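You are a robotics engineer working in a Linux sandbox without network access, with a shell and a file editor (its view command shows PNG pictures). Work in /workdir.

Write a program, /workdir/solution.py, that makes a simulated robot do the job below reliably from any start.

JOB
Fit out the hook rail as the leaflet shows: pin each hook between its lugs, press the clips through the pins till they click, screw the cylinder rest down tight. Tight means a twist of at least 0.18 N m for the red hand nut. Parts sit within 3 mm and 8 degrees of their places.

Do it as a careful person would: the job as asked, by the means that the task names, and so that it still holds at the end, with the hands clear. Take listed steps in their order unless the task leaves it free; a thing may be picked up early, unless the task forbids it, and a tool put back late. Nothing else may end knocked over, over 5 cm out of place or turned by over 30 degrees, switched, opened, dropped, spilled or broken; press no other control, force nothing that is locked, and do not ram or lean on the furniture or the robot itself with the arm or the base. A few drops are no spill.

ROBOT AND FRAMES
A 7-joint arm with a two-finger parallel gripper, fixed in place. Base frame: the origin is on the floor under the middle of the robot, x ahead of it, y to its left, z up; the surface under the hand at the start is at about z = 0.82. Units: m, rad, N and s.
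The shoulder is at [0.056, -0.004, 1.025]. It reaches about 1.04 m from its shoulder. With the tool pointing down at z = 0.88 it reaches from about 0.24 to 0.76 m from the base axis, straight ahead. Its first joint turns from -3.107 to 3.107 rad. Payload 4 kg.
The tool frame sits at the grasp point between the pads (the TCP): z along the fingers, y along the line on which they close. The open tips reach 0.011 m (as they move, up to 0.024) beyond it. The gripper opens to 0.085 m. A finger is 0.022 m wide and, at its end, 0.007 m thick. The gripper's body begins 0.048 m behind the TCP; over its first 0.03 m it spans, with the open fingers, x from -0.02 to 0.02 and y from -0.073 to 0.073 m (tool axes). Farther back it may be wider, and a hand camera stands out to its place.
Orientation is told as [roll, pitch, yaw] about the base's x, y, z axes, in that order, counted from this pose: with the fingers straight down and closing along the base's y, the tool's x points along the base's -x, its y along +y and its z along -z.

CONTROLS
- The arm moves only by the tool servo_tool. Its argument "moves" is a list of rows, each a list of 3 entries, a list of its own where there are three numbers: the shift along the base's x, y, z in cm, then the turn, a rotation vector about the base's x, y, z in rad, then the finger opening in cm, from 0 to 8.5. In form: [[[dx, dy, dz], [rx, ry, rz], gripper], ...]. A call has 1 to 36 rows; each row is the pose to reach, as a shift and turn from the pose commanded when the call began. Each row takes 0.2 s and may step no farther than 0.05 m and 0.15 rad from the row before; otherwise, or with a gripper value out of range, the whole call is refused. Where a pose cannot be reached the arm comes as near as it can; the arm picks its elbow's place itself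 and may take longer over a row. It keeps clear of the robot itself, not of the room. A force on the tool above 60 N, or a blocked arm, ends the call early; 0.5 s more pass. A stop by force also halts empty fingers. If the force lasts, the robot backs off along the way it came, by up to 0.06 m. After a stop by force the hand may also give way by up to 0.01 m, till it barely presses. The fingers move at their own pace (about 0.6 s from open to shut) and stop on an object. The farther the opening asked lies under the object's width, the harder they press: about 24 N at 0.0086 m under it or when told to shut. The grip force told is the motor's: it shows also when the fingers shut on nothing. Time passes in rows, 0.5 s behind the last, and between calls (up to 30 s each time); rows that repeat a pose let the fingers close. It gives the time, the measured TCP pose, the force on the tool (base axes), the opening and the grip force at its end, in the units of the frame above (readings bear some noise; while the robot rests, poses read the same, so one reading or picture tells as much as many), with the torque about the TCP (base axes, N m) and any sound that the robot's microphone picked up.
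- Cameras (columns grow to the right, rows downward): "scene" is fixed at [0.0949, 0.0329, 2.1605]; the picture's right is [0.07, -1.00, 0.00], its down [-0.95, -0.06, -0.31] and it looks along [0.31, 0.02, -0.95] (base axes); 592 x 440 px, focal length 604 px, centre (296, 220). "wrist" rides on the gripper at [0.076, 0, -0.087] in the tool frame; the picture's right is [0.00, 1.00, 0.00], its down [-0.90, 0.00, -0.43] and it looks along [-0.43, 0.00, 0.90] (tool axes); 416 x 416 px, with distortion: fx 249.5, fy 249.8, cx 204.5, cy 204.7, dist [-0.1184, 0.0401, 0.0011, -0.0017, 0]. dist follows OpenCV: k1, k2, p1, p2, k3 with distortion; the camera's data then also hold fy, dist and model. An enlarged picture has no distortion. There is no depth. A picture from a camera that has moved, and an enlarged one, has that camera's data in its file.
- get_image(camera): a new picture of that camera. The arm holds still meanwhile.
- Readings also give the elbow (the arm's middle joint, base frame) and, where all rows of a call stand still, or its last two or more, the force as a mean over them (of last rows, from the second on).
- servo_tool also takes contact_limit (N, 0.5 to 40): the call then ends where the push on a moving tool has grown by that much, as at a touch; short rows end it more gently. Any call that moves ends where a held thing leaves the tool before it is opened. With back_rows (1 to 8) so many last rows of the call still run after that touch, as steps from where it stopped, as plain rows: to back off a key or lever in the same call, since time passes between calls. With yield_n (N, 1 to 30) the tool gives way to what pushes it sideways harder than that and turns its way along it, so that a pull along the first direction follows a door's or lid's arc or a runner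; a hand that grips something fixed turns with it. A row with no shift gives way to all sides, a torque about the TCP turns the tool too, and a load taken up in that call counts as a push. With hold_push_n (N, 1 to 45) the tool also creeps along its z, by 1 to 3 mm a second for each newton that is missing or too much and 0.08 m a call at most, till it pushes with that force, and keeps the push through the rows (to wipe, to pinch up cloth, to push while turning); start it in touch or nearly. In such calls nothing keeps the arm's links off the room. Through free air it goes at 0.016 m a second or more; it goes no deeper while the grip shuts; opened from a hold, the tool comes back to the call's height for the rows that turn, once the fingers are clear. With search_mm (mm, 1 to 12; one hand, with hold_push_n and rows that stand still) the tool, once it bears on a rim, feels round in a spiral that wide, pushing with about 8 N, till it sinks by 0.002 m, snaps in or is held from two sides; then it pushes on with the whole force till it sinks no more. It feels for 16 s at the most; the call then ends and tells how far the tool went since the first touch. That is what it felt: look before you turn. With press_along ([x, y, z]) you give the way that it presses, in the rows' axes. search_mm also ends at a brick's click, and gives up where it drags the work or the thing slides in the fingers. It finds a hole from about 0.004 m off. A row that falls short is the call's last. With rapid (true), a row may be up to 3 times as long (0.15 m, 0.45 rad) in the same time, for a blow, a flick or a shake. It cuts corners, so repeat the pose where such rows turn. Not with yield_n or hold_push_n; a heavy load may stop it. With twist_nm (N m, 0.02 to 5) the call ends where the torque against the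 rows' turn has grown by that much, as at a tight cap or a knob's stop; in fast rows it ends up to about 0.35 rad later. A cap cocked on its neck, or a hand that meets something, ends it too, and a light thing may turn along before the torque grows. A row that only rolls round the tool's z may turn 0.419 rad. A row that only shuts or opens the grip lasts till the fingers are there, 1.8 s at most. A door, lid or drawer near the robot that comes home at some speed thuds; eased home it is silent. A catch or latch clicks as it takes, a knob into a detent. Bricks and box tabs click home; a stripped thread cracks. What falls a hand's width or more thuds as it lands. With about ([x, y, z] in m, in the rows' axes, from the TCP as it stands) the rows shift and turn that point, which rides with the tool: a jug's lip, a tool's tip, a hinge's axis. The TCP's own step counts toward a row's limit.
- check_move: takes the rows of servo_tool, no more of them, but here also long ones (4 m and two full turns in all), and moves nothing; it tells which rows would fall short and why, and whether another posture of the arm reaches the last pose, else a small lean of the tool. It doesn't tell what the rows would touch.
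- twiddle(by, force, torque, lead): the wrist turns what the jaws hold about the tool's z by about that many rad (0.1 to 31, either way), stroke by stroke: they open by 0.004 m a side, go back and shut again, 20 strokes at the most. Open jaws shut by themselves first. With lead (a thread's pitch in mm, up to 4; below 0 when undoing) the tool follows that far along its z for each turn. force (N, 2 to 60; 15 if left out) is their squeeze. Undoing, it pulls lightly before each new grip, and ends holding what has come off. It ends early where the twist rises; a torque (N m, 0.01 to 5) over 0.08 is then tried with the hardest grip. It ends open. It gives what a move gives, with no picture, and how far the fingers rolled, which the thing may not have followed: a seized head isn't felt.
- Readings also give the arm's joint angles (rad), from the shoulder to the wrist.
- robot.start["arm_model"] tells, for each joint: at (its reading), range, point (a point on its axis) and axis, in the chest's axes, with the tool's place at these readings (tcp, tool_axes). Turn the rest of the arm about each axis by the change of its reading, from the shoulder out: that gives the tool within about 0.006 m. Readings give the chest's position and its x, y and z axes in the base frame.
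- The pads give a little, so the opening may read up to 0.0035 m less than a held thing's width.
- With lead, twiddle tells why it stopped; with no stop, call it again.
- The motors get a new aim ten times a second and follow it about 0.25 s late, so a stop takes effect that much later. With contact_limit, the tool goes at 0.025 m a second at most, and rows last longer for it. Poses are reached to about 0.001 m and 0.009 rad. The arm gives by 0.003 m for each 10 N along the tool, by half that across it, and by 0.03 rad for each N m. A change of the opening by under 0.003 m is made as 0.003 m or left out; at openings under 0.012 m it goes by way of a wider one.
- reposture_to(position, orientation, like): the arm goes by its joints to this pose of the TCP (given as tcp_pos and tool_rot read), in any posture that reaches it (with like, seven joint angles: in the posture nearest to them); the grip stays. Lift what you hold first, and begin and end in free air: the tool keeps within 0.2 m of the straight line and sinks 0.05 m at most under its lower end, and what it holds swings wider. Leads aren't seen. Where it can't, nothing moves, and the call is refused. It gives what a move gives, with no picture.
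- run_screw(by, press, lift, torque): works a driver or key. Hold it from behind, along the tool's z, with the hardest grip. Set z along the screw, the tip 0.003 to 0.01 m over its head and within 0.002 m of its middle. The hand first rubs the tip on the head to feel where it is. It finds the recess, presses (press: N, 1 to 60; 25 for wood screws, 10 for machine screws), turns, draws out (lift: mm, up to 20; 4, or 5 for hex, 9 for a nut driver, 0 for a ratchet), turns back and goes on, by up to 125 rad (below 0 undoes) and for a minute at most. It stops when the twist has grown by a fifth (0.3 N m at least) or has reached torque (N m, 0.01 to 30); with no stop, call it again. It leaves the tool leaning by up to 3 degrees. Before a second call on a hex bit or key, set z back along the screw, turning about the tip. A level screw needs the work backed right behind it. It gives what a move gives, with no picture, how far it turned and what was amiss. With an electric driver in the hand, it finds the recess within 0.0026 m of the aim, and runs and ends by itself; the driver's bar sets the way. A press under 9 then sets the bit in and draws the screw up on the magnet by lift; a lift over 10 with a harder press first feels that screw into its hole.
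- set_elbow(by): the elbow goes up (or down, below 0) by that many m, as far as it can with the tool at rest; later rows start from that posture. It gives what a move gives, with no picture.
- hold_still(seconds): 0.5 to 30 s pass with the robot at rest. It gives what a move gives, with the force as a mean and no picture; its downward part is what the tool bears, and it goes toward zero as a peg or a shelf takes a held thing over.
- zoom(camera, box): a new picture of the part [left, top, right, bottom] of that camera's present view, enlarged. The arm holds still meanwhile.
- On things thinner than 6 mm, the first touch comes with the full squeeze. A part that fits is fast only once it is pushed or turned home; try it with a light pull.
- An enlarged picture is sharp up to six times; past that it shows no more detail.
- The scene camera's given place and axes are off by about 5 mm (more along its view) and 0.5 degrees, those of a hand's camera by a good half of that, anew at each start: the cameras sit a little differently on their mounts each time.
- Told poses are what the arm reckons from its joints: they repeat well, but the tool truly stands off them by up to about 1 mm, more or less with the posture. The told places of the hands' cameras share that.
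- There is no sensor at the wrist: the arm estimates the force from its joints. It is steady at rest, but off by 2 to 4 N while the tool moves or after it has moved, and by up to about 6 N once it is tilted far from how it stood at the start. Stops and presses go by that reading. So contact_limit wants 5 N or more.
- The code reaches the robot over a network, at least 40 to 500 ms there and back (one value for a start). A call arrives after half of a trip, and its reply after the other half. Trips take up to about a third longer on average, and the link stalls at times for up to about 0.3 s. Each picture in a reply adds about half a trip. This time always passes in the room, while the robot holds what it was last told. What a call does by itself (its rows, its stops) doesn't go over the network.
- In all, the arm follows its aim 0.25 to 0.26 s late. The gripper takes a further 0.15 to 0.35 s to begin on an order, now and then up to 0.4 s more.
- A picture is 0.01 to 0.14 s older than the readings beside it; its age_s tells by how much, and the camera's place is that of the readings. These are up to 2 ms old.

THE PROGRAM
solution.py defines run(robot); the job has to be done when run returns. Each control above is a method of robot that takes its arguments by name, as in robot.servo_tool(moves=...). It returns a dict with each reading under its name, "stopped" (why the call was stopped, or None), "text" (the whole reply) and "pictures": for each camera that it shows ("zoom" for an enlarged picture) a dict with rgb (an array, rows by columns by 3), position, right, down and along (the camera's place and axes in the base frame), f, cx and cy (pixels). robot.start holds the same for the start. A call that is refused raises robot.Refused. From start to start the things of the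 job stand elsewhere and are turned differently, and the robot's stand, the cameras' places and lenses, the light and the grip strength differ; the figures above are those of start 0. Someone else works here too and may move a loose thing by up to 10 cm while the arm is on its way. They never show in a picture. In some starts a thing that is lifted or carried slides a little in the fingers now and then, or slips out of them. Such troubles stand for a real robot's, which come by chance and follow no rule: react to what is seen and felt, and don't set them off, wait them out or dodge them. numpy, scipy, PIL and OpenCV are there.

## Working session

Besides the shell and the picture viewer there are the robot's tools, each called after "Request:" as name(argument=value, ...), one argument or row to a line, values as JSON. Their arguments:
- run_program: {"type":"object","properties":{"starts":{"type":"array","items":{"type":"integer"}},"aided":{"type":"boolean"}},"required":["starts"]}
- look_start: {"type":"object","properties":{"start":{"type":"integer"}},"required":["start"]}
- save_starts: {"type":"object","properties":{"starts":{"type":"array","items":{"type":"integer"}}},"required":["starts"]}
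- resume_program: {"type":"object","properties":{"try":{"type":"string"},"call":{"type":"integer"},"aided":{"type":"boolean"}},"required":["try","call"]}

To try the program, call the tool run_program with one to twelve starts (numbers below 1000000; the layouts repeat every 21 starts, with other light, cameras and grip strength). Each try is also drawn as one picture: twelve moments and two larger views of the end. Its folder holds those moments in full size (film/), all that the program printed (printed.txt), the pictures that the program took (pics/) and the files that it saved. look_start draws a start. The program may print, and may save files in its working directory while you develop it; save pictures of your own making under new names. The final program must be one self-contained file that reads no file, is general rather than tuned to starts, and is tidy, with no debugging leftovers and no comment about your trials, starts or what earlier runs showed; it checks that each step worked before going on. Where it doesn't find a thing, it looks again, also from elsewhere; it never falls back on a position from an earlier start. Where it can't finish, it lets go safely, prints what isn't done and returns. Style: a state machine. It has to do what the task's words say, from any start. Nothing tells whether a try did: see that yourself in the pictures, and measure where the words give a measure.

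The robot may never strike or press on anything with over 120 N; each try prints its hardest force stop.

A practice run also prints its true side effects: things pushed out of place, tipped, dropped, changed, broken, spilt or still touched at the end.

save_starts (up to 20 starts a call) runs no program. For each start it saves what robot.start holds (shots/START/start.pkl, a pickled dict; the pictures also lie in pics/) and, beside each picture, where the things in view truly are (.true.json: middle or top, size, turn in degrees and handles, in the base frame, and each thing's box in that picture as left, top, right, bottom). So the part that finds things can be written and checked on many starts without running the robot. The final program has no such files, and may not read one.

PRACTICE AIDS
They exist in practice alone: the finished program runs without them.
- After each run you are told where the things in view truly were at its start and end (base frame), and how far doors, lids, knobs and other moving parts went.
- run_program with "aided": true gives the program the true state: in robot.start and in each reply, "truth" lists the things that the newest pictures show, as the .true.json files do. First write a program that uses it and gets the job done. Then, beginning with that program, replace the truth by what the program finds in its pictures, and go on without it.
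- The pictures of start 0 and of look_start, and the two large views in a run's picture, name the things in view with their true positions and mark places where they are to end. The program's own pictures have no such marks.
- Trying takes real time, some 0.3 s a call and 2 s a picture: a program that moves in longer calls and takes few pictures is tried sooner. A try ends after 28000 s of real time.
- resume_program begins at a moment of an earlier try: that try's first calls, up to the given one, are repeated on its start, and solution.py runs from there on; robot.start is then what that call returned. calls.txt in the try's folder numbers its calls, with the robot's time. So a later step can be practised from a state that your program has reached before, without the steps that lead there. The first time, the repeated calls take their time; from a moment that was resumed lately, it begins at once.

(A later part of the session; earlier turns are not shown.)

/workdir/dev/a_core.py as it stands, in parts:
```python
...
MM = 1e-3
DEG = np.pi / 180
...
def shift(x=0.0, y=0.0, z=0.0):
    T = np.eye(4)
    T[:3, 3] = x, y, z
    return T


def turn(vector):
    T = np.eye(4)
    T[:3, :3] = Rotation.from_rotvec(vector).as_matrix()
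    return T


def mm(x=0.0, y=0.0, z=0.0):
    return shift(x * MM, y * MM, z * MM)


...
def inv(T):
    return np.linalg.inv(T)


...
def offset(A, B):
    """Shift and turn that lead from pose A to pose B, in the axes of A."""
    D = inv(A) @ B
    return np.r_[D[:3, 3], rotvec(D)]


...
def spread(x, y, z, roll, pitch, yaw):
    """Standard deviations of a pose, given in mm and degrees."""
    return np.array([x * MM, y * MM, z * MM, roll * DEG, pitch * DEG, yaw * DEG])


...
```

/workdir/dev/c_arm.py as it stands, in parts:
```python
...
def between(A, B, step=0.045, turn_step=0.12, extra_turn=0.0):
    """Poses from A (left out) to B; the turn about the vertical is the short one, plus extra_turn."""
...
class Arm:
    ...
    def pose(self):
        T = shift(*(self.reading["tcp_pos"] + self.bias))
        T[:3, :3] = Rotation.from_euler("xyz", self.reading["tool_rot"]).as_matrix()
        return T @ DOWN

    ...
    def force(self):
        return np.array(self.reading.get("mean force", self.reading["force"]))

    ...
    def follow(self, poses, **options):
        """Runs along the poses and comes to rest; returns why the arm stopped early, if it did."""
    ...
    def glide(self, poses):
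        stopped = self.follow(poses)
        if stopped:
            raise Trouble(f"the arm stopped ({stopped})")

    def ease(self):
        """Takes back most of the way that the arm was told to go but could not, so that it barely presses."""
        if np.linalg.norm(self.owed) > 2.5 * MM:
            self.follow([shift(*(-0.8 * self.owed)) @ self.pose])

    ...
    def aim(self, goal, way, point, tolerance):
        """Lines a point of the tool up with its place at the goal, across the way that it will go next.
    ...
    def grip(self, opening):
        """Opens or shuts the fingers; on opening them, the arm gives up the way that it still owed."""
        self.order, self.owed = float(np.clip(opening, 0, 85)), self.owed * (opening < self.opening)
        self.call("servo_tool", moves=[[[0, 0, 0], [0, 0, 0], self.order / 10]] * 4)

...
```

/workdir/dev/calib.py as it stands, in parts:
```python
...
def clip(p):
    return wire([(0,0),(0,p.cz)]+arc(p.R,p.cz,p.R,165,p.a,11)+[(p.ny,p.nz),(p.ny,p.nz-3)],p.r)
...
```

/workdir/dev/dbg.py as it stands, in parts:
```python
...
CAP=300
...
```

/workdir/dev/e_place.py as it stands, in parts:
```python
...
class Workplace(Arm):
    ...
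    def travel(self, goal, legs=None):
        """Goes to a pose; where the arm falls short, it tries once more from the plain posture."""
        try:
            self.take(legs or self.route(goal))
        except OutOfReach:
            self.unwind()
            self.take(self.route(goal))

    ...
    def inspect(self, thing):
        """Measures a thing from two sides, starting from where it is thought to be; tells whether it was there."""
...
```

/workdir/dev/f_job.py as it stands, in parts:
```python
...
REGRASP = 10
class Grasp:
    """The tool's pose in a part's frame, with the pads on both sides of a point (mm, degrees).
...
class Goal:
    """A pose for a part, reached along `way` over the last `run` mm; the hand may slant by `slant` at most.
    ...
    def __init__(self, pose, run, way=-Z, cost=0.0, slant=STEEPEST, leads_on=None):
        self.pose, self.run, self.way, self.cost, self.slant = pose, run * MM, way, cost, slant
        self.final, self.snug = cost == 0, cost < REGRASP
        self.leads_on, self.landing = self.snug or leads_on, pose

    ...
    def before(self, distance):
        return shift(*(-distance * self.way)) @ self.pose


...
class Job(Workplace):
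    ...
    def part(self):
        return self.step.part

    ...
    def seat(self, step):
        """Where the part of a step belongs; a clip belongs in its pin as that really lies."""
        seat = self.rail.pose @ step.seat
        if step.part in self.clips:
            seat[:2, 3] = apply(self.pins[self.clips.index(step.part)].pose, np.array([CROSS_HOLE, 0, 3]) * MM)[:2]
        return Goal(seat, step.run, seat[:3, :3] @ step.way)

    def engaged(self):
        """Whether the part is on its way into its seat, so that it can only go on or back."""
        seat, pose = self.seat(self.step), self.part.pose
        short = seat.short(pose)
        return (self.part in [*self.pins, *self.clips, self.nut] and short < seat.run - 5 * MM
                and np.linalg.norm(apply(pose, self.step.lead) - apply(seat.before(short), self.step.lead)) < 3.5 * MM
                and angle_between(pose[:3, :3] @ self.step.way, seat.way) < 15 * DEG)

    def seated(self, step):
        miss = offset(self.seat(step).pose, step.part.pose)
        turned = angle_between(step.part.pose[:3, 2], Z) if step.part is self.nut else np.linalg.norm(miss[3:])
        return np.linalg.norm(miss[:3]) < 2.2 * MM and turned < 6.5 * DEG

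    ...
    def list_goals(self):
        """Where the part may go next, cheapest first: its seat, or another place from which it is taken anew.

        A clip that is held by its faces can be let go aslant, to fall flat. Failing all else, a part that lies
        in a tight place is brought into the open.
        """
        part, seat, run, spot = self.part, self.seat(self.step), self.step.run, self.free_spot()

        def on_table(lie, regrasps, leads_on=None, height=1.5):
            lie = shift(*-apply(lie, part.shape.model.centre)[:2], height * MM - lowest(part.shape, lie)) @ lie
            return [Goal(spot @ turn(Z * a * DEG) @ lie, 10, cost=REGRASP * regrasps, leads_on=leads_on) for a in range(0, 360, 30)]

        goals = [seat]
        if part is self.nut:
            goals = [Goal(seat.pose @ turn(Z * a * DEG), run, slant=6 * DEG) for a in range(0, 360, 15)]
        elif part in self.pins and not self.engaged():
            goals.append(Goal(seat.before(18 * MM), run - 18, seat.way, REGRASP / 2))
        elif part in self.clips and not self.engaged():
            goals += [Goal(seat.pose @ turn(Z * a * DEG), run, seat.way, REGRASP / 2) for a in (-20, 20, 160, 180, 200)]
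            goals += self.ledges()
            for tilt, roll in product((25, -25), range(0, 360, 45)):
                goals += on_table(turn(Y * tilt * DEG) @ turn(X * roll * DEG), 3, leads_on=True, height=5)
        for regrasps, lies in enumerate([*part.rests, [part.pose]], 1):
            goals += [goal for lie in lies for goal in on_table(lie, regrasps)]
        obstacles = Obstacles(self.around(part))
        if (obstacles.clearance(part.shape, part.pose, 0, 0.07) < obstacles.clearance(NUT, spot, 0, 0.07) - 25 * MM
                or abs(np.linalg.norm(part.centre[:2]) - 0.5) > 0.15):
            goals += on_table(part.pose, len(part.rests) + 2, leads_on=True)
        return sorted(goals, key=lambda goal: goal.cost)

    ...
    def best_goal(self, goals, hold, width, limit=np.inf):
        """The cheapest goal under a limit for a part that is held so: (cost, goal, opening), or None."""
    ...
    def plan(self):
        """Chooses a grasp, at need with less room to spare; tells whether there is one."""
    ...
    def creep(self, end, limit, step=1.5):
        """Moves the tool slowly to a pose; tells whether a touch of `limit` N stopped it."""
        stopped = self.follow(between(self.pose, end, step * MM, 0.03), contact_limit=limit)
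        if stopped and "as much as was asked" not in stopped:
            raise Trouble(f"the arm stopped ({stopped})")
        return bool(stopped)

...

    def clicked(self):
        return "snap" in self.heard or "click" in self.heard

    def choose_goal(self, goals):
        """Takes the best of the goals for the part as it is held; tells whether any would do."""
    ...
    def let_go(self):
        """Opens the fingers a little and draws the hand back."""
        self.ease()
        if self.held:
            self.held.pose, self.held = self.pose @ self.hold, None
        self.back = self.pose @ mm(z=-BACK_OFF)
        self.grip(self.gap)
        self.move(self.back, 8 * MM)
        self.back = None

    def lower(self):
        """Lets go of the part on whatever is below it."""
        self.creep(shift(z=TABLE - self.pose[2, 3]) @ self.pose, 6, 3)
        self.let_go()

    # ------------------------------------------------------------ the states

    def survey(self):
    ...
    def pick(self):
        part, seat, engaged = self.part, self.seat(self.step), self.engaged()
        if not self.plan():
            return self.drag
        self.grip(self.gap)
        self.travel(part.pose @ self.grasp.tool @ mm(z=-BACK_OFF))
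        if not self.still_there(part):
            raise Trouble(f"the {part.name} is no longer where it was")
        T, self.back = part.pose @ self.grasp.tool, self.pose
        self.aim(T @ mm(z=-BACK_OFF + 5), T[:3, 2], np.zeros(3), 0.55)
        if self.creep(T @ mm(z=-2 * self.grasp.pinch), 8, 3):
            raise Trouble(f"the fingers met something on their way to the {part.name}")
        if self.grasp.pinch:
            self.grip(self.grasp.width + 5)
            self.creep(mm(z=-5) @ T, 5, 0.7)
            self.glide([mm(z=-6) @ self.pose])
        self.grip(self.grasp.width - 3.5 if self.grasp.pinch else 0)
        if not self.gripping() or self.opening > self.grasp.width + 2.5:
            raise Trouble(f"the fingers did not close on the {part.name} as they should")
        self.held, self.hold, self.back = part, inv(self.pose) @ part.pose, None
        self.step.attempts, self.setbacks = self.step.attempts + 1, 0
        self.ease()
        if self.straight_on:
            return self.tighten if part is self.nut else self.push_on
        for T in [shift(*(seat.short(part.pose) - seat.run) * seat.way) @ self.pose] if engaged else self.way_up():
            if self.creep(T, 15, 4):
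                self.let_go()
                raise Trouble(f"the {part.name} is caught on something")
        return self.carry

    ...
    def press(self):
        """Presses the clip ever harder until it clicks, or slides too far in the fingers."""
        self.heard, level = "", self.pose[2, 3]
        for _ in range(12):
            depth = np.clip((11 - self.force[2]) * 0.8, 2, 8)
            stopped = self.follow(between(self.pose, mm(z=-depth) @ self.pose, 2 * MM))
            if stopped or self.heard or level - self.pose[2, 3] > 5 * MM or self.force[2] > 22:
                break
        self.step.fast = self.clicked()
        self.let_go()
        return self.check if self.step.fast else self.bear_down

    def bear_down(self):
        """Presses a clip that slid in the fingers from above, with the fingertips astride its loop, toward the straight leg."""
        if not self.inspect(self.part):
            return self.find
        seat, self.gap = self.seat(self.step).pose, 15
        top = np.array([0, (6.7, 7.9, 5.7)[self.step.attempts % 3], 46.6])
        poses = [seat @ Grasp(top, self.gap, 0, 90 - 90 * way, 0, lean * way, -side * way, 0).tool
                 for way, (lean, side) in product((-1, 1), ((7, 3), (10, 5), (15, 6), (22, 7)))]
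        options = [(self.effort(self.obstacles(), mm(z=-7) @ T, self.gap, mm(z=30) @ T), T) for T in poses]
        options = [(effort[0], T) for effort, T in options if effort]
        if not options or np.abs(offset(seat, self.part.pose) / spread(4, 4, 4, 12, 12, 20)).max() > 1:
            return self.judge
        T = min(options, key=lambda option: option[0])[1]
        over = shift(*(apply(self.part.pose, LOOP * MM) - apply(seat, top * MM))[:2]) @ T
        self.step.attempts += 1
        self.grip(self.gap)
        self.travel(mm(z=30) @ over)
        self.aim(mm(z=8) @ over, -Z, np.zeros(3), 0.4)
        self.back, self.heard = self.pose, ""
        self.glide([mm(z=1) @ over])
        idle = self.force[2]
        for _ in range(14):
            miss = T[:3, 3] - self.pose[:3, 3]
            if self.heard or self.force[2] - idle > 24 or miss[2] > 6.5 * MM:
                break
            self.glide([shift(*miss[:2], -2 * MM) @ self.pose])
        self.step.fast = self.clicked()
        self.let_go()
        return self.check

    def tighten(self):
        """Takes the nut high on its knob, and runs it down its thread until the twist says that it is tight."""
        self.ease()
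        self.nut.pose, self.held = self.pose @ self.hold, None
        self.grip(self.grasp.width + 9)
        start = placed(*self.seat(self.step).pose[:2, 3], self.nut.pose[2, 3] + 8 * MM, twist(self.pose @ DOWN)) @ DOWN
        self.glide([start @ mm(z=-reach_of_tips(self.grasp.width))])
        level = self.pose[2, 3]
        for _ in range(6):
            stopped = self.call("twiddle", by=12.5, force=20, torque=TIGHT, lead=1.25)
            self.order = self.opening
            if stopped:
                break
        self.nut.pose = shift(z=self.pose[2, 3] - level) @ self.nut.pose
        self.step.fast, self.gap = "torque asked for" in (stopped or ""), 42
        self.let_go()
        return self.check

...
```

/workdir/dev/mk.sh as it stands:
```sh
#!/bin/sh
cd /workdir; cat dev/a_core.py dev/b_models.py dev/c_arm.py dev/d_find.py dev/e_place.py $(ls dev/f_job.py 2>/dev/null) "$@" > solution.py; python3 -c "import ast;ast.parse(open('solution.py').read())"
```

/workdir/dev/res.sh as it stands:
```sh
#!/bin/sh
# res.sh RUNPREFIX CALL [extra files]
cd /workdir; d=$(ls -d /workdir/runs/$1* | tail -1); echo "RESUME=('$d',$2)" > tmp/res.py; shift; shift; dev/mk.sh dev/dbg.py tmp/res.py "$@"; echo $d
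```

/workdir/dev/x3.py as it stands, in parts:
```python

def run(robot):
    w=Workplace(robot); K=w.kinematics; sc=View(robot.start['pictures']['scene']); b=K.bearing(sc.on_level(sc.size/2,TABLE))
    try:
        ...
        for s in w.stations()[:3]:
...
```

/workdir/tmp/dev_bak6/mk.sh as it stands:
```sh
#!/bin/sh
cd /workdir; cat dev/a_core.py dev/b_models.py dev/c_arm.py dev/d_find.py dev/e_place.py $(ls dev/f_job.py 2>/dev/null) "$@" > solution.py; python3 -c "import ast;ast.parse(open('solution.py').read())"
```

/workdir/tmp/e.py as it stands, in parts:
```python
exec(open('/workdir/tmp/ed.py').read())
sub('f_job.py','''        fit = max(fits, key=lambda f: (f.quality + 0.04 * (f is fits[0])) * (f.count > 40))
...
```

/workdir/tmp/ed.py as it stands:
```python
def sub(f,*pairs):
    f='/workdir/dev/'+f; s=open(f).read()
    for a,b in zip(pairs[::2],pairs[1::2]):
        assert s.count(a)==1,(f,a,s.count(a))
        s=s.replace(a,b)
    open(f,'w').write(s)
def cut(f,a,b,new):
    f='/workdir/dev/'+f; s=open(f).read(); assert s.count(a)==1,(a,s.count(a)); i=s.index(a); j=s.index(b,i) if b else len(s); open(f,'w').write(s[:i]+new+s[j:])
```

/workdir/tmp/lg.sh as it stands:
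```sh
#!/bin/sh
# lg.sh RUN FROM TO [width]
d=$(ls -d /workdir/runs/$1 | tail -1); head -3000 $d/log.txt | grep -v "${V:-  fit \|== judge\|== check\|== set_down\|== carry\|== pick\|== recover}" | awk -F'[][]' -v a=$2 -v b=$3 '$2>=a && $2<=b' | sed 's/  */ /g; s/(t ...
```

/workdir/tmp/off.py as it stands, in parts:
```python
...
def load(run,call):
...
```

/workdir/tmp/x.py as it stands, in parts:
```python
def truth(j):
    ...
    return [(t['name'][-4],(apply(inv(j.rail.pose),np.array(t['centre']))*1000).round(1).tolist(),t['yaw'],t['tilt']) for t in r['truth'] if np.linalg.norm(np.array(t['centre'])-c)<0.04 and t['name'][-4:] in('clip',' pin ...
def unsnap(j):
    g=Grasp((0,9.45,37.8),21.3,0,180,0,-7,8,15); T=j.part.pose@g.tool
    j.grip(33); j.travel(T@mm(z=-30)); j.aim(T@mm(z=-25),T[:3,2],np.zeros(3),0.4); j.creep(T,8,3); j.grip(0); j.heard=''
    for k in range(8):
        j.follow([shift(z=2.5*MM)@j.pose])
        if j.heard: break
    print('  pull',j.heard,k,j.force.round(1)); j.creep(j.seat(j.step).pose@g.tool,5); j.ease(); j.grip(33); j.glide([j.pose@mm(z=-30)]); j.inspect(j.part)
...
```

```bash
cd /workdir; cat runs/052_start16/printed.txt | head -20; V="  fit \|== judge\|== check\|== set_down\|== carry\|== pick\|== recover\|stop: None\|hold change\|part vs goal\|touch" tmp/lg.sh 052_start16 0 1300 140
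```

```text
Trouble: the arm stopped (stopped in row 4: the held thing left the tool).
Trouble: the arm stopped (stopped in row 7: the held thing left the tool).
Trouble: the arm stopped (stopped in row 14: the held thing left the tool).
Trouble: there is no way to take the right clip.
Trouble: the right clip was not made out in the fingers.
Trouble: the arm stopped (stopped in row 4: the held thing left the tool).
Trouble: the arm stopped (stopped in row 3: the held thing left the tool).
Traceback (most recent call last):
  File "solution.py", line 2286, in run
    else: _run(robot)
          ~~~~^^^^^^^
  File "solution.py", line 2166, in run
    Job(robot).run()
    ~~~~~~~~~~~~~~^^
  File "solution.py", line 1601, in run
    state = state()
[0] == survey t 0
[48] mount [ 2.27 -3.18 1.07 0.08 -0.12 -0.04] rail [346.53 466.8 819.31 0.04 -0.06 -44.98] missing ['right pin']
[48] == find cylinder hook t 92
[54] seat miss [ 65.86 513.93 840.12 0.08 0.02 -79.66] fitted False
[54] grasp [[0, -8, 68], 12, 0.0, -90, ('lean', 0), ('depth', 27)] gap 24 slant 0 0.1 s
[64] {} stop: row 4: the held thing left the tool {} F [ 1.09 -0.22 -1.67] w 0.0
[64] !! TROUBLE the arm stopped (stopped in row 4: the held thing left the tool)
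[65] == find cylinder hook t 123
[69] changes 69 vs 40 [(410, [382, 184]), (35, [331, 112]), (14, [355, 268])]
[82] discern cylinder hook [71, 75, 82] [ 35. 516. 836.] q [0.73, 0.47, 0.47, 0.45] [ 110.22 527.65 829.23 75.34 76.24 -170.48] 7.8 s
[90] seat miss [ 110.49 527.64 829.87 76.18 75.62 -169.61] fitted False
[90] grasp [[0, 3, 28], 4, 3.0, 0, 0, 270, 0.0, 4.4] gap 16 slant 14 2.5 s
[100] goal cost 20
[104] goal cost 20
[106] goal cost 20
[120] seat miss [ 320.9 336.92 825.55 94.15 89.65 -115.52] fitted False
[120] grasp [[0, 3, 28], 4, 3.9, 180, 0, 45, -8, 3] gap 16 slant 45 2.5 s
[131] goal cost 10
[133] {} stop: row 7: the held thing left the tool {'heard': 'thud'} F [ 0.9 0.6 -2.5] w 0.0
[133] !! TROUBLE the arm stopped (stopped in row 7: the held thing left the tool)
[134] == find cylinder hook t 270
[137] changes 137 vs 26 [(408, [177, 299]), (146, [157, 213]), (24, [242, 239])]
[145] discern cylinder hook [140, 142, 145] [314. 384. 830.] q [0.75, 0.75, 0.75, 0.75] [234.23 352.83 828.87 25.84 76.87 109.3 ] 6.5 s
[152] seat miss [234.18 352.59 828.99 27.11 76.76 110.55] fitted False
[152] grasp [[0, 3, 28], 4, 3.2, 0, 0, 315, 6.6, 4.4] gap 16 slant 34 3.0 s
[162] goal cost 10
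[168] goal cost 10
[183] seat miss [300.8 368.61 832.16 -0.06 -0.04 -30.26] fitted False
[183] grasp [[0, -8, 68], 12, 0.0, -90, ('lean', 0), ('depth', 27)] gap 24 slant 0 0.0 s
[214] seat miss [-0.22 0.01 0.11 0.15 0.04 -0.03] fitted True
[214] == find left pin t 432
[221] seat miss [375.76 229.56 841.99 1. -0.19 81.08] fitted False
[221] grasp [[-4.9, 0.0, 0.0], 22.0, 1.0, 0, 0, -3, 10, 4.5] gap 34 slant 3 0.3 s
[250] seat miss [-0.73 0.08 -0.25 -2.58 -0.07 0.05] fitted True
[250] == find left clip t 508
[256] seat miss [428.94 213.6 827.26 -2.2 -0.66 -9.77] fitted False
[256] grasp [[0.0, 9.4, 37.8], 21.3, 0.1, 180, 0, -7, 8, 15] gap 33 slant 7 0.1 s
[275] == press left clip t 559
[281] == bear_down left clip t 569
[321] seat miss [ 0.07 -1.66 1.67 -4.34 -2.31 4.78] fitted False
[321] grasp [[0.0, 9.4, 37.8], 21.3, 0.1, 180, 0, -7, 8, 15] gap 33 slant 7 0.1 s
[332] == push_on left clip t 653
[334] == press left clip t 657
[341] == bear_down left clip t 668
[374] == find left clip t 720
[395] discern left clip [380, 387, 395] [293. 537. 910.] q [0.58, 0.57, 0.57, 0.57] [285.14 529.02 885.75 3.7 0.12 -38.99] 6.1 s
[400] seat miss [-0.5 0.27 -0.06 3.26 -0.17 4.79] fitted True
[400] == find hose hook t 778
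[408] seat miss [ 53.28 578.98 839.93 -0.03 -0.13 -80.78] fitted False
[408] grasp [[0, -5, 37], 12, 0.0, -90, ('lean', 0), ('depth', 21)] gap 24 slant 0 0.0 s
[428] >> feel_round 
[438] seat miss [-0.54 0.18 -0.72 -0.07 0.08 -0.42] fitted True
[438] == find right pin t 849
[452] seat miss [ 263.01 239.74 830.7 -117.11 -2.5 -50.56] fitted False
[452] grasp [[19, 0, 0], 10.0, 3.0, 180, -120, -45, -6.5, 4.5] gap 17 slant 43 3.9 s
[461] goal cost 20
[466] goal cost 20
[478] seat miss [299.82 360.86 829.88 -83.97 -89.69 82.35] fitted False
[478] grasp [[19, 0, 0], 10.0, 3.6, 0, 0, 45, 7.8, 3.2] gap 22 slant 45 2.5 s
[488] goal cost 10
[493] goal cost 10
[505] seat miss [311.43 352.25 825.42 -1.09 2.12 149.99] fitted False
[505] grasp [[-4.9, 0.0, 0.0], 22.0, 1.0, 0, 0, 0, 10, 4.5] gap 34 slant 2 0.4 s
[533] seat miss [-0.15 0.1 -0.27 3.42 0.51 0.87] fitted True
[533] == find right clip t 1038
[540] seat miss [438.14 268.78 826.44 -2.36 0.4 -8.89] fitted False
[540] grasp [[0.0, 9.4, 37.8], 21.3, 0.0, 180, 0, -10, 8, 15] gap 33 slant 11 0.0 s
[552] {} stop: row 14: the held thing left the tool {} F [ 2.8 -0.4 -2. ] w 0.0
[552] !! TROUBLE the arm stopped (stopped in row 14: the held thing left the tool)
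[553] == find right clip t 1077
[556] changes 556 vs 44 [(175, [122, 282]), (69, [78, 290]), (24, [125, 36])]
[568] discern right clip [558, 565, 568] [348. 290. 835.] q [0.7, 0.7, 0.7, 0.7] [ 347.06 295.67 834.8 -123.35 67.87 -99.26] 3.7 s
[580] seat miss [ 347.18 295.47 834.65 -121.87 67.67 -97.64] fitted False
[580] == drag right clip t 1133
[596] == find right clip t 1171
[611] discern right clip [603, 608, 611] [438. 281. 851.] q [0.34, 0.3, 0.29, 0.29] None 3.9 s
[613] changes 613 vs 26 [(127, [310, 266]), (20, [118, 93]), (18, [284, 303])]
[628] discern right clip [616, 625, 628] [320. 318. 833.] q [0.7, 0.7, 0.7, 0.7] [327.04 315.52 820.19 132.78 89.05 151.42] 3.8 s
[644] seat miss [ 326.87 315.33 819.82 -124.62 89.7 -105.82] fitted False
[644] == drag right clip t 1274
[644] !! TROUBLE there is no way to take the right clip
[644] == find right clip t 1274
[668] discern right clip [655, 663, 668] [347. 332. 820.] q [0.73, 0.73, 0.73, 0.72] [ 327.02 315.71 820.76 -161.4 89.2 -142.98] 3.7 s
[686] seat miss [ 326.94 315.99 820.8 -140.32 89.45 -121.88] fitted False
[686] == drag right clip t 1350
[706] seat miss [ 315.72 321.94 820.49 -119.11 89.39 -98.29] fitted False
[706] grasp [[0.0, 9.4, 31.0], 21.3, 7, 0, 0, -90, ('depth', -0.8)] gap 33 slant 1 0.3 s
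[718] {} stop: row 3: the held thing left the tool {} F [0.86 0.84 5.81] w 18.5
[720] goal cost 10.142019410835259
[726] !! TROUBLE the right clip was not made out in the fingers
[727] == find right clip t 1430
[732] changes 732 vs 26 [(134, [291, 267]), (24, [118, 95]), (23, [265, 304])]
[742] discern right clip [735, 737, 742] [303. 324. 830.] q [0.72, 0.72, 0.71, 0.71] [313.78 324.67 820.15 103.81 88.92 121.5 ] 3.7 s
[763] seat miss [ 313.63 324.61 819.81 -102.39 89.72 -84.65] fitted False
[763] grasp [[0.0, 9.4, 31.0], 21.3, 7, 0, 0, -90, ('depth', -0.8)] gap 33 slant 0 0.3 s
[777] goal cost 10.146579386513706
[783] goal cost 10.146579386513706
[793] seat miss [ 329.32 292.86 828.14 104.02 89.1 -129.67] fitted False
[793] grasp [[0.0, 9.4, 37.8], 21.3, 7.0, 180, 0, 45, -7.5, 3.5] gap 33 slant 45 0.4 s
[802] goal cost 5.0
[809] goal cost 5.0
[824] seat miss [ -0.48 1.49 1.3 -0.72 13.6 -178.06] fitted False
[824] grasp [[0.0, 9.4, 37.8], 21.3, 5.2, 180, 0, 0, -5, 7] gap 33 slant 9 0.7 s
[831] goal cost 30
[835] goal cost 30
[846] == find right clip t 1669
[862] discern right clip [852, 859, 862] [297. 361. 842.] q [0.81, 0.81, 0.81, 0.81] [292.31 354.93 828. -73.47 -0.4 -43.98] 4.0 s
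[878] seat miss [292.29 355.05 827.9 -73.3 0.26 -43.8 ] fitted False
[878] grasp [[0.0, 9.4, 37.8], 2.4, 5.0, 270, 0, 75, 0, 9] gap 9 slant 2 8.0 s
[887] goal cost 30
[891] goal cost 30
[900] == find right clip t 1773
[915] discern right clip [910, 912, 915] [438. 281. 850.] q [0.2, 0.2, 0.2, 0.19] None 4.1 s
[917] changes 917 vs 26 [(125, [241, 259]), (24, [117, 93]), (23, [215, 296])]
[925] discern right clip [920, 922, 925] [305. 369. 830.] q [0.69, 0.68, 0.68, 0.68] [280.61 358.9 820.46 156.13 -88.8 59.07] 4.1 s
[944] seat miss [280.23 358.89 819.9 -82.73 -89.52 -62.29] fitted False
[944] grasp [[0, 6, 24], 48.2, 6.0, 0, 90, 90, ('depth', -0.8)] gap 60 slant 0 0.7 s
[954] {'cl': 15} stop: row 4: the held thing left the tool {} F [-0.5 0.8 -2.4] w 39.3
[954] !! TROUBLE the arm stopped (stopped in row 4: the held thing left the tool)
[955] == find right clip t 1890
[959] changes 959 vs 26 [(139, [243, 255]), (23, [275, 223]), (22, [217, 292])]
[972] discern right clip [962, 966, 972] [307. 371. 830.] q [0.71, 0.71, 0.71, 0.71] [ 283.5 361.09 820.55 -155.84 -89.46 9.05] 4.1 s
[984] seat miss [283.66 360.9 819.76 90.22 -89.5 122.94] fitted False
[984] grasp [[0, 6, 24], 48.2, 6.0, 180, -90, -90, ('depth', -0.8)] gap 60 slant 0 0.7 s
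[996] goal cost 10.531388596484414
[1002] goal cost 10.531388596484414
[1012] seat miss [411.47 221.99 827.85 -10.68 -89.28 90.95] fitted False
[1012] grasp [[0.0, 9.4, 37.8], 21.3, 7.0, 0, 0, 45, -7.5, 3.5] gap 33 slant 44 0.2 s
[1046] seat miss [-0.6 -1.59 1.41 -7.48 -0.42 -2.58] fitted False
[1046] grasp [[0.0, 9.4, 37.8], 21.3, 0.1, 180, 0, -7, 8, 15] gap 33 slant 10 0.0 s
[1051] == push_on right clip t 2085
[1053] == press right clip t 2089
[1060] == bear_down right clip t 2100
[1094] seat miss [-1.14 -3.07 1.52 -6.13 0.44 -5.94] fitted False
[1094] grasp [[0.0, 9.4, 37.8], 21.3, 0.1, 180, 0, -7, 8, 15] gap 33 slant 9 0.0 s
[1100] == push_on right clip t 2172
[1102] == press right clip t 2176
[1109] == bear_down right clip t 2188
[1138] seat miss [-0.94 -1.56 -0.01 -2.08 -0.08 2.1 ] fitted True
[1138] == find cylinder rest t 2240
[1147] seat miss [257.77 454.66 819.18 -0.02 0.01 13.08] fitted False
[1147] grasp [[0.0, -33.9, 12.0], 3.2, 0.0, 0, ('lean', 0), ('depth', 6.5)] gap 15 slant 0 0.0 s
[1156] {} stop: row 3: the held thing left the tool {} F [-0.84 2.41 -0.57] w 0.0
[1156] !! TROUBLE the arm stopped (stopped in row 3: the held thing left the tool)
[1157] == find cylinder rest t 2276
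[1162] changes 1162 vs 26 [(262, [163, 224]), (35, [117, 332]), (29, [279, 206])]
[1172] discern cylinder rest [1165, 1167, 1172] [261. 428. 830.] q [0.84, 0.84, 0.84, 0.84] [249.07 441.94 819.04 -0.05 -0.05 12.8 ] 5.1 s
[1176] seat miss [249.01 441.75 818.78 -0.25 -0.1 12.81] fitted False
[1176] grasp [[0.0, -33.9, 12.0], 3.2, 0.0, 0, ('lean', 0), ('depth', 6.5)] gap 15 slant 0 0.0 s
[1202] peak MB 308 cpu 202
```

```bash
cd /workdir; V="  fit \|== judge\|== check" tmp/lg.sh 052_start16 275 400 140;  V="  fit \|== judge\|== check" tmp/lg.sh 052_start16 1053 1138 140; grep -A16 "== bear_down" runs/052_start18/log.txt | grep -v "  fit " | cut -c1-150 | head -40
```

```text
[275] part vs goal [-0.69 0.54 0.15 0.25 0.18 -0.19]
[275] == press left clip t 559
[276] {} F [-1.01 -0.92 9.13] w 21.2
[277] {} F [ 0.2 -0.55 11.03] w 20.8
[278] {} F [-1.48 -1.19 10.82] w 20.8
[281] == bear_down left clip t 569
[302] {} F [2.72 3.41 2.67] w 15.6
[303] {} F [6.01 3.48 6.38] w 16.0
[304] {} F [6.26 3.44 8.88] w 16.0
[305] {} F [5.84 3.8 9.87] w 16.4
[306] {} F [ 7.47 5.64 11.01] w 16.8
[307] {} F [ 6.53 6.8 12.3 ] w 17.2
[308] {} F [ 7.63 8.38 13.94] w 17.2
[309] {} F [ 9.35 8.85 15.38] w 17.5
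[310] {} F [3.19 2.85 3.19] w 16.0
[321] seat miss [ 0.07 -1.66 1.67 -4.34 -2.31 4.78] fitted False
[321] == pick left clip t 635
[321] grasp [[0.0, 9.4, 37.8], 21.3, 0.1, 180, 0, -7, 8, 15] gap 33 slant 7 0.1 s
[332] == push_on left clip t 653
[334] {'cl': 5} stop: row 5: touch {} F [ 1.6 0.1 -1. ] w 21.2
[334] part vs goal [ 0.01 0.62 1.41 -0.05 0.01 -0.04]
[334] == press left clip t 657
[335] {} F [0.65 0.65 7.84] w 21.2
[336] {} F [ 0.15 -0.96 10.08] w 21.2
[337] {} F [ 1.48 -1.18 12.29] w 21.2
[338] {} F [ 0.38 -0.23 13.48] w 21.2
[341] == bear_down left clip t 668
[360] {} F [4.05 1.27 3.69] w 15.6
[361] {} F [5.46 2.63 5.95] w 16.0
[362] {} F [4.65 3.69 7.87] w 16.4
[363] {} F [ 5.13 6.37 10.13] w 16.8
[364] {} F [ 7.08 6.34 11.5 ] w 16.8
[365] {} F [ 7.48 6.73 12.23] w 17.2
[366] {} stop: None {'heard': 'snap'} F [ 7.93 7.21 13.69] w 17.2
[374] == find left clip t 720
[395] discern left clip [380, 387, 395] [293. 537. 910.] q [0.58, 0.57, 0.57, 0.57] [285.14 529.02 885.75 3.7 0.12 -38.99] 6.1 s
[400] seat miss [-0.5 0.27 -0.06 3.26 -0.17 4.79] fitted True
[400] == find hose hook t 778
[1053] {'cl': 5} stop: row 6: touch {} F [-1.8 4.1 -3.6] w 20.8
[1053] part vs goal [ 0.39 -0.49 1.02 0.14 0.11 -0.07]
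[1053] == press right clip t 2089
[1054] {} F [-1.08 2.95 8.72] w 20.8
[1055] {} F [-1.33 2.41 10.62] w 20.8
[1056] {} F [-3.14 2.98 12.42] w 20.8
[1057] {} F [-3.61 3.59 11.95] w 20.8
[1060] == bear_down right clip t 2100
[1075] {} F [-2.61 1.22 4.14] w 15.6
[1076] {} F [-4.17 0.39 7.26] w 16.0
[1077] {} F [-5.41 -0.56 9.98] w 16.4
[1078] {} F [-6.27 -1.67 13.35] w 16.8
[1079] {} F [-6.48 -2.18 15.42] w 17.2
[1080] {} F [-6.55 -3.16 15.98] w 17.5
[1081] {} F [-6.93 -3.35 18.84] w 17.5
[1082] {} F [-9.09 -6.52 22.85] w 18.5
[1083] {} F [-3.93 -1.67 5.51] w 16.4
[1084] {} F [-3.61 -1.5 5.21] w 16.4
[1094] seat miss [-1.14 -3.07 1.52 -6.13 0.44 -5.94] fitted False
[1094] == pick right clip t 2160
[1094] grasp [[0.0, 9.4, 37.8], 21.3, 0.1, 180, 0, -7, 8, 15] gap 33 slant 9 0.0 s
[1100] == push_on right clip t 2172
[1102] {'cl': 5} stop: row 5: touch {} F [0.2 3.7 0.2] w 21.2
[1102] part vs goal [-0.42 -0.1 0.98 -0.24 0.09 -0.05]
[1102] == press right clip t 2176
[1103] {} F [0.13 2.19 9.63] w 20.8
[1104] {} F [-0.86 1.34 10.92] w 20.8
[1105] {} F [-1.44 0.54 11.79] w 20.8
[1106] {} F [-1.27 0.92 12.27] w 20.8
[1109] == bear_down right clip t 2188
[1125] {} F [-3.15 -0.15 7.06] w 16.0
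[1126] {} F [-3.7 -0.95 9.67] w 16.0
[1127] {} F [-4.61 -1.83 12.55] w 16.4
[1128] {} stop: None {'heard': 'snap'} F [-6.4 -2.21 17.36] w 16.4
[1138] seat miss [-0.94 -1.56 -0.01 -2.08 -0.08 2.1 ] fitted True
[1138] == find cylinder rest t 2240
[579] == bear_down right clip t 1190
[596]   call servo_tool {} stop: None {} F [-2.72 -1.19  7.46] M [-0.24 -0.01 -0.07] w 15.6
[597]   call servo_tool {} stop: None {} F [-3.62 -1.39 10.69] M [-0.46  0.07  0.  ] w 16.0
[598]   call servo_tool {} stop: None {} F [-5.15 -2.17 13.37] M [-0.52  0.01 -0.01] w 16.4
[599]   call servo_tool {} stop: None {} F [-6.09 -2.69 15.71] M [-0.56  0.1   0.05] w 16.8
[600]   call servo_tool {} stop: None {} F [-6.67 -3.92 18.28] M [-0.64  0.14  0.02] w 17.2
[601]   call servo_tool {} stop: None {} F [-7.42 -4.41 20.88] M [-0.67  0.14  0.02] w 17.6
[602]   call servo_tool {} stop: None {} F [-7.13 -5.2  21.07] M [-0.57  0.3   0.04] w 17.6
[603]   call servo_tool {} stop: None {} F [-9.17 -7.06 24.02] M [-0.57  0.27  0.03] w 18.4
[604]   call servo_tool {} stop: None {} F [-3.56 -2.54  7.86] M [-0.17  0.11  0.03] w 16.4
[605]   call servo_tool {} stop: None {} F [-3.29 -2.35  7.78] M [-0.17  0.11  0.03] w 16.4
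[606] == check right clip t 1232
[618] == judge right clip t 1256
--
[633] == bear_down right clip t 1281
[648]   call servo_tool {} stop: None {} F [-1.95 -1.64  5.23] M [-0.11 -0.08  0.11] w 15.6
[649]   call servo_tool {} stop: None {} F [-2.52 -2.38  7.15] M [-0.17  0.07  0.07] w 16.0
[650]   call servo_tool {} stop: None {} F [-4.14 -3.17  9.92] M [-0.29  0.03 -0.03] w 16.4
[651]   call servo_tool {} stop: None {} F [-5.18 -3.84 12.01] M [-0.39  0.11  0.05] w 16.8
[652]   call servo_tool {} stop: None {} F [-5.9  -4.67 14.86] M [-0.38  0.08  0.1 ] w 16.8
[653]   call servo_tool {} stop: None {} F [-6.09 -4.76 17.49] M [-0.34  0.09  0.09] w 16.8
[654]   call servo_tool {} stop: None {} F [-6.38 -5.53 20.47] M [-0.41  0.09  0.09] w 17.2
[655]   call servo_tool {} stop: None {} F [-7.45 -6.41 23.3 ] M [-0.48  0.13  0.07] w 17.6
[656]   call servo_tool {} stop: None {} F [-3.03 -2.38  6.98] M [-0.24  0.05  0.08] w 16.0
[657]   call servo_tool {} stop: None {} F [-2.61 -2.06  6.4 ] M [-0.25  0.05  0.08] w 16.0
[659] == check right clip t 1320
[667] == judge right clip t 1338
--
[685] == bear_down right clip t 1376
[703]   call servo_tool {} stop: None {} F [-2.7  -1.05  6.96] M [-0.35 -0.09  0.11] w 16.4
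[704]   call servo_tool {} stop: None {} F [-3.37 -1.78  8.84] M [-0.29  0.04  0.02] w 16.8
[705]   call servo_tool {} stop: None {} F [-4.81 -2.82 11.66] M [-0.42  0.    0.01] w 17.2
[706]   call servo_tool {} stop: None {} F [-5.58 -4.07 14.25] M [-0.54  0.01 -0.05] w 17.2
[707]   call servo_tool {} stop: None {} F [-5.94 -5.13 16.14] M [-0.5   0.04 -0.04] w 17.6
[708]   call servo_tool {} stop: None {'heard': 'snap'} F [-6.54 -4.19 18.6 ] M [-0.45  0.16  0.  ] w 17.6
[709]   call servo_tool {} stop: None {} F [-2.17 -0.97  4.78] M [-0.28  0.01 -0.04] w 16.0
[711] == check right clip t 1416
[719] == judge right clip t 1430
[719]   seat miss [ 0.93 -1.1  -2.06 -1.15 -0.08  5.14] fitted False
[719] == pick right clip t 1430
```

```bash
cd /workdir; V="  fit \|== judge\|== check" tmp/lg.sh 052_start18 711 760 140; python3 - <<'E'
import re
s=open('dev/f_job.py').read()
i=s.index('    def bear_down'); k=s.index('    def tighten')
body=s[i:k]
body=body.replace('def bear_down(self):','def bd(self,Y0,W):').replace('self.seat(self.step).pose, 15','self.seat(self.step).pose, W').replace('(6.7, 7.9, 5.7)[self.step.attempts % 3], 46.6','Y0, 39.1+np.sqrt(10.6**2-(W/2)**2)')
body=body.replace('        self.step.fast = self.clicked()\n','        self.step.fast = self.clicked(); print(Y0,W,self.heard,"F",((self.force-f0)@seat[:3,:3]).round(1),"miss",(-miss@seat[:3,:3]/MM).round(1),round(self.opening,1),truth(self),"from",m0)\n').replace('        idle = self.force[2]\n','        idle = self.force[2]; f0=self.force; m0=(offset(seat,self.part.pose)/U).round(1)\n')
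body='\n'.join(l[4:] for l in body.split('\n'))
x=open('tmp/x.py').read(); x=x[:x.index('def unsnap')]
x+=body+'''
def reset(j):
    j.inspect(j.part)
    g=Grasp((0,9.45,37.8),21.3,0,180,0,-7,8,15); T=j.part.pose@g.tool
    j.grip(33); j.travel(T@mm(z=-30)); j.aim(T@mm(z=-25),T[:3,2],np.zeros(3),0.4); j.creep(T,8,3); j.grip(0); j.heard=''
    for k in range(2):
        j.follow([shift(z=2.5*MM)@j.pose])
        if j.heard: break
    j.creep(shift(z=2*MM)@j.seat(j.step).pose@g.tool,10); j.creep(shift(z=-3*MM)@j.pose,5); j.ease(); j.grip(33); j.glide([j.pose@mm(z=-30)])
def EXPERIMENT(j):
    global CAP; CAP=1000
    for a in ((5.5,15),(4.5,15),(3.5,15),(5.5,18),(4.5,18),(6.5,18),(5.5,12),(4,12),(5.5,15),(4.5,15),(5.5,18),(4.5,18),(6.5,18),(3,18)):
        bd(j,*a); reset(j)
'''
open('tmp/x3.py','w').write(x)
E
dev/res.sh 042_start16 481 tmp/x3.py
```

```text
[719] seat miss [ 0.93 -1.1 -2.06 -1.15 -0.08 5.14] fitted False
[719] == pick right clip t 1430
[719] grasp [[0.0, 9.4, 37.8], 21.3, 0.0, 180, 0, -10, 8, 15] gap 33 slant 10 0.0 s
[723] !! TROUBLE the right clip is no longer where it was
[723] == recover right clip t 1436
[723] == find right clip t 1436
[731] seat miss [-0.54 -1.03 0.36 0.21 0.21 5.04] fitted True
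[731] == find cylinder rest t 1451
[738] seat miss [335.02 417.04 819.86 -0.18 0.09 -6.4 ] fitted False
[738] == pick cylinder rest t 1463
[738] grasp [[0.0, -33.9, 12.0], 3.2, 0.0, 180, ('lean', 0), ('depth', 6.5)] gap 15 slant 0 0.0 s
[745] == carry cylinder rest t 1479
[746] hold change [ 0.28 0.04 0.15 -0.17 0.09 -0.26] w 3.6 grip 18.3 q 0.88
[750] hold change [-0.03 -0.05 0.08 -0.1 -0.19 0.03] w 3.6 grip 19.0 q 0.88
[750] == set_down cylinder rest t 1484
[753] {'cl': 5} stop: row 18: touch {} F [ 0.1 -0.4 -0.2] w 3.6
[753] part vs goal [ 0.39 0.05 -0.04 0.02 -0.31 0.2 ]
/workdir/runs/042_start16
```

Request:
resume_program(
  try="042_start16",
  call=481,
  aided=true,
)

```text
start 16: the program ran to its end; ended at 2016 s after 618 calls; force stops 0; side effects: none; picture: runs/053_start16/film.png
truly, at the start (base frame, m): cylinder hook middle [0.057, 0.512, 0.873], turned -80.0 degrees; clevis pin middle [0.275, 0.228, 0.831], turned -51.0 degrees; hose hook middle [0.047, 0.577, 0.865], turned -80.0 degrees; clevis pin middle [0.379, 0.246, 0.845], turned 81.0 degrees; cylinder rest middle [0.262, 0.437, 0.828], turned 14.0 degrees; hitch clip middle [0.431, 0.224, 0.852], turned -9.0 degrees; hitch clip middle [0.439, 0.279, 0.852], turned -9.0 degrees; red hand nut middle [0.185, 0.329, 0.83], turned 23.0 degrees; pin block middle [0.379, 0.25, 0.832], turned -9.0 degrees
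truly, at the end (base frame, m): cylinder hook middle [0.267, 0.534, 0.931], turned -45.0 degrees; clevis pin middle [0.417, 0.395, 0.901], turned 135.0 degrees; hose hook middle [0.415, 0.388, 0.923], turned -45.0 degrees; clevis pin middle [0.275, 0.539, 0.901], turned -43.0 degrees; cylinder rest middle [0.262, 0.437, 0.828], turned 14.0 degrees; hitch clip middle [0.399, 0.399, 0.911], turned 132.0 degrees; red hand nut middle [0.185, 0.329, 0.83], turned 23.0 degrees; pin block middle [0.379, 0.25, 0.832], turned -9.0 degrees; leaflet middle [0.467, 0.608, 0.953], turned -54.0 degrees; hook block middle [0.06, 0.546, 0.829], turned -80.0 degrees
5.5 15 snap F [ 3.4  2.6 15.5] miss [ 0.6  0.3 -2.6] 16.8 [(' ', [101.5, -0.1, 81.6], 132.0, 4), ('c', [86.6, -9.3, 90.6], 135.0, 4)] from [-1.  -1.   1.5 -5.4  0.9  2.7]
4.5 15 snap F [ 0.6  7.  13.9] miss [ 0.1 -0.6 -1.3] 16.4 [(' ', [101.5, -0.1, 81.6], 132.0, 5), ('c', [85.9, -10.0, 89.6], 132.0, 7)] from [-0.2 -1.5  1.5 -8.4 -0.  -1.6]
3.5 15 snap F [-0.4  5.8 15.6] miss [ 0.6 -0.2 -1.1] 16.8 [(' ', [101.5, -0.1, 81.6], 133.0, 4), ('c', [86.6, -9.3, 90.6], 134.0, 4)] from [-1.5 -1.7  1.5 -8.5  0.6  0.2]
5.5 18 snap F [ 2.3  4.4 14.8] miss [ 1.   0.1 -0.3] 19.6 [(' ', [101.5, -0.1, 81.6], 132.0, 3), ('c', [85.2, -9.3, 89.6], 129.0, 7)] from [-0.6 -1.4  2.3 -8.4 -0.4 -6. ]
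4.5 18 snap F [ 1.7  8.1 19. ] miss [ 0.3  0.1 -0.8] 19.6 [(' ', [101.5, -0.1, 81.6], 132.0, 4), ('c', [86.6, -9.3, 90.6], 133.0, 4)] from [ -0.2  -1.5   3.  -10.1  -1.5  -1.5]
6.5 18 snap F [ 0.  10.7 17.7] miss [ 0.6 -0.8 -1.7] 20.8 [(' ', [101.5, -0.1, 81.6], 132.0, 6), ('c', [87.3, -10.0, 89.6], 137.0, 7)] from [-0.3 -1.1  1.5 -8.4  0.5  5.2]
5.5 12 snap F [ 0.5  6.5 19.6] miss [ 0.7 -0.6 -2.7] 13.3 [(' ', [101.5, -0.1, 81.6], 133.0, 5), ('c', [85.9, -10.0, 89.6], 134.0, 7)] from [-0.2 -1.3  1.5 -8.  -0.6 -0.5]
4 12 snap F [ 1.2  5.8 16.6] miss [ 0.5  1.  -2.1] 13.3 [(' ', [101.5, -0.1, 81.6], 133.0, 5), ('c', [86.6, -9.3, 89.6], 135.0, 7)] from [-0.7 -1.5  1.2 -8.5  1.   0.7]
5.5 15  F [-0.1 10.7 26.4] miss [ 0.8 -0.6 -2.3] 17.2 [(' ', [101.5, -0.1, 81.6], 132.0, 7), ('c', [86.6, -9.3, 89.6], 134.0, 9)] from [-0.6 -1.8  1.6 -8.5 -0.6 -1.1]
4.5 15 snap F [ 2.8  5.7 16.7] miss [ 1.1 -0.7 -0.6] 16.8 [(' ', [101.5, -0.1, 81.6], 132.0, 4), ('c', [86.6, -9.3, 90.6], 134.0, 4)] from [-0.6 -2.7  0.  -8.1  0.5 -0.3]
5.5 18 snap F [ 3.   6.9 16.1] miss [ 1.  -0.7 -0.8] 19.6 [(' ', [101.5, -0.1, 81.6], 132.0, 4), ('c', [86.6, -9.3, 90.6], 133.0, 4)] from [-0.6 -1.   1.5 -8.4  0.   1.8]
4.5 18 snap F [ 2.3  7.6 15.8] miss [ 0.7 -0.3 -1.1] 20.0 [(' ', [101.5, -0.1, 81.6], 132.0, 3), ('c', [86.6, -9.3, 90.6], 133.0, 4)] from [-0.3 -1.4  1.5 -8.3 -1.2 -0.4]
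6.5 18 snap F [ 0.6  6.7 14.3] miss [ 0.2 -0.2 -1.4] 20.0 [(' ', [101.5, -0.1, 81.6], 132.0, 5), ('c', [85.9, -10.0, 89.6], 131.0, 7)] from [-1.3 -1.3  1.5 -8.4  1.6 -2.3]
3 18 snap F [ 2.1  5.6 13.3] miss [ 1.3  0.1 -0.3] 20.0 [(' ', [101.5, -0.1, 81.6], 132.0, 4), ('c', [86.6, -9.3, 90.6], 133.0, 3)] from [ 0.4 -2.   0.3 -9.1 -1.8 -0.4]
```

```bash
cd /workdir; python3 - <<'E'
exec(open('tmp/ed.py').read())
sub('f_job.py',
'''    def clicked(self):
        return "snap" in self.heard or "click" in self.heard
''','''    def clicked(self):
        """Whether the clip was heard to go home, and not to come out again since."""
        return max(self.heard.rfind("snap"), self.heard.rfind("click")) > self.heard.rfind("pop")
''',
'''        self.heard, level = "", self.pose[2, 3]
        for _ in range(12):
            depth = np.clip((11 - self.force[2]) * 0.8, 2, 8)
            stopped = self.follow(between(self.pose, mm(z=-depth) @ self.pose, 2 * MM))
            if stopped or self.heard or level - self.pose[2, 3] > 5 * MM or self.force[2] > 22:
                break
        self.step.fast = self.clicked()
        self.let_go()
        return''','''        level = self.pose[2, 3]
        for _ in range(12):
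            if self.clicked() or level - self.pose[2, 3] > 5 * MM or self.force[2] > 22:
                break
            depth = np.clip((11 - self.force[2]) * 0.8, 2, 8)
            if self.follow(between(self.pose, mm(z=-depth) @ self.pose, 2 * MM)):
                break
        self.let_go()
        self.step.fast = self.clicked()
        return''',
'''        seat, self.gap = self.seat(self.step).pose, 15
        top = np.array([0, (6.7, 7.9, 5.7)[self.step.attempts % 3], 46.6])''',
'''        seat, self.gap = self.seat(self.step).pose, 17
        top = np.array([0, (4.2, 3, 5.4)[self.step.attempts // 2 % 3], 45.4])''',
'''        self.back, self.heard = self.pose, ""
''','''        self.back = self.pose
''',
'''            if self.heard or self.force[2] - idle > 24 or miss[2] > 6.5 * MM:''','''            if self.clicked() or self.force[2] - idle > 24 or miss[2] > 6 * MM:''',
'''        self.step.fast = self.clicked()
        self.let_go()
        return self.check
''','''        self.let_go()
        self.step.fast = self.clicked()
        return self.check
''',
'''        self.step.attempts, self.setbacks = self.step.attempts + 1, 0
        self.ease()
        if self.straight_on:
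            return self.tighten if part is self.nut else self.push_on
''','''        self.step.attempts, self.step.fast, self.setbacks = self.step.attempts + 1, False, 0
        self.ease()
        if self.straight_on:
            return self.tighten if part is self.nut else self.push_on
        self.heard = ""
''',
'''        return np.linalg.norm(miss[:3]) < 2.2 * MM and turned < 6.5 * DEG''',
'''        clicked = step.fast and step.part in self.clips
        return np.linalg.norm(miss[:3]) < (3 if clicked else 2.2) * MM and turned < 6.5 * DEG''')
E
dev/mk.sh; cat tmp/plan0.py; cat > tmp/t6.py <<'E'
exec(open('/workdir/tmp/off.py').read())
j=load('052_start16',824)
seat=j.seat(j.step).pose
print(j.engaged(), offset(seat,j.part.pose)/spread(1,1,1,1,1,1), Rotation.from_matrix((inv(seat)@j.part.pose)[:3,:3]).as_euler('ZYX',degrees=True))
def tryit(name):
    t=time.time(); ok=j.plan(); b=j.best_goal(j.goals,inv(j.grasp.tool),j.grasp.width); print(name,ok,j.daring,j.grasp.cost,b[1].cost,round(time.time()-t,1))
tryit('as measured')
for a in (160,170,180,190,200):
  for tx,ty in ((0,0),(-5,0),(5,0),(0,4),(0,-4)):
    j.part.pose=seat@mm(z=12)@turn(Z*a*DEG)@turn(X*tx*DEG)@turn(Y*ty*DEG)@mm(z=-12); tryit((a,tx,ty))
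E
python3 tmp/t6.py
```

```text
exec(open('/workdir/dev/tools.py').read())
class R: pass
def job(n):
    r=R(); r.start=pickle.load(open(f'/workdir/shots/{n}/start.pkl','rb')); return Job(r)
def P(x,y,z,a,b,c):
    T=mm(x,y,z); T[:3,:3]=Rotation.from_euler('xyz',(a,b,c),degrees=True).as_matrix(); return T
_gi=Grasp.__init__
def _g(self,*a,**k): _gi(self,*a,**k); self.args=[np.round(x,1).tolist() for x in a]+list(k.items())
Grasp.__init__=_g
True [  -0.48    1.49    1.3    -0.72   13.6  -178.06] [-178.55   -0.35   -8.74]
as measured True 0.0 5.2 30 0.7
(160, 0, 0) True 0.0 5.2 30 0.5
(160, -5, 0) True 0.0 5.2 30 0.5
(160, 5, 0) True 0.0 5.2 30 0.5
(160, 0, 4) True 0.0 5.2 30 0.4
(160, 0, -4) True 0.0 5.0 30 0.4
(170, 0, 0) True 0.0 5.2 30 0.5
(170, -5, 0) True 0.0 5.2 30 0.5
(170, 5, 0) True 0.0 5.2 30 0.5
(170, 0, 4) True 0.0 5.2 30 0.5
(170, 0, -4) True 0.0 5.2 30 0.5
(180, 0, 0) True 0.0 5.2 30 0.5
(180, -5, 0) True 0.0 5.2 30 0.4
(180, 5, 0) True 0.0 5.2 30 0.4
(180, 0, 4) True 0.0 5.2 30 0.4
(180, 0, -4) True 0.0 5.0 30 0.5
(190, 0, 0) True 0.0 5.2 30 0.5
(190, -5, 0) True 0.0 5.2 30 0.5
(190, 5, 0) True 0.0 5.2 30 0.4
(190, 0, 4) True 0.0 5.2 30 0.4
(190, 0, -4) True 0.0 5.2 30 0.5
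(200, 0, 0) True 0.0 5.2 30 0.5
(200, -5, 0) True 0.0 5.2 30 0.5
(200, 5, 0) True 0.0 5.2 30 0.5
(200, 0, 4) True 0.0 5.2 30 0.4
(200, 0, -4) True 0.0 5.2 30 0.5
```

```bash
cd /workdir; cat tmp/t5.py; python3 - <<'E'
exec(open('tmp/ed.py').read())
sub('f_job.py','self.leads_on, self.landing = self.snug or leads_on, pose','self.leads_on, self.landing = self.final or leads_on, pose',
'goals.append(Goal(seat.before(18 * MM), run - 18, seat.way, REGRASP / 2))','goals.append(Goal(seat.before(18 * MM), run - 18, seat.way, REGRASP / 2, leads_on=True))')
E
dev/mk.sh; time python3 tmp/t5.py 2>&1 | cut -c1-200 | tail -60
```

```text
exec(open('/workdir/tmp/off.py').read())
seen=pickle.load(open('/workdir/tmp/clipcases.pkl','rb')); rng=np.random.default_rng(int(sys.argv[1]))
for key in sorted(seen)[int(sys.argv[1])%2::2]:
    j=load(*seen[key]); p=j.part; sp0=j.free_spot()
    for fc in (90,-90):
        p.pose=sp0@turn(Z*rng.uniform(0,7))@lying(CLIP,fc)@mm(0,-7,-24); out=[]; t=time.time()
        for k in range(5):
            if not j.plan(): out.append('X'); break
            g=j.best_goal(j.goals,inv(j.grasp.tool),j.grasp.width)[1]
            out.append(f"{j.grasp.width}@{slant_of(p.pose@j.grasp.tool)/DEG:.0f}>{g.cost:.0f}@{slant_of(g.pose@j.grasp.tool)/DEG:.0f}{'!' if j.daring else ''}"+(str((apply(inv(j.rail.pose),g.pose[:3,3])*1000).round().astype(int)) if 9<g.cost<15 else ''))
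            if g.snug or g.cost>15: break
            p.pose=mm(*rng.normal(size=2)*1.2,-2)@g.pose@turn(X*rng.normal()*3*DEG)
        print(key,' | '.join(out),round(time.time()-t),'s',flush=True)
Traceback (most recent call last):
  File "/workdir/tmp/t5.py", line 2, in <module>
    seen=pickle.load(open('/workdir/tmp/clipcases.pkl','rb')); rng=np.random.default_rng(int(sys.argv[1]))
                                                                                             ~~~~~~~~^^^
IndexError: list index out of range
real	0m0.518s
user	0m0.638s
sys	0m0.053s
```

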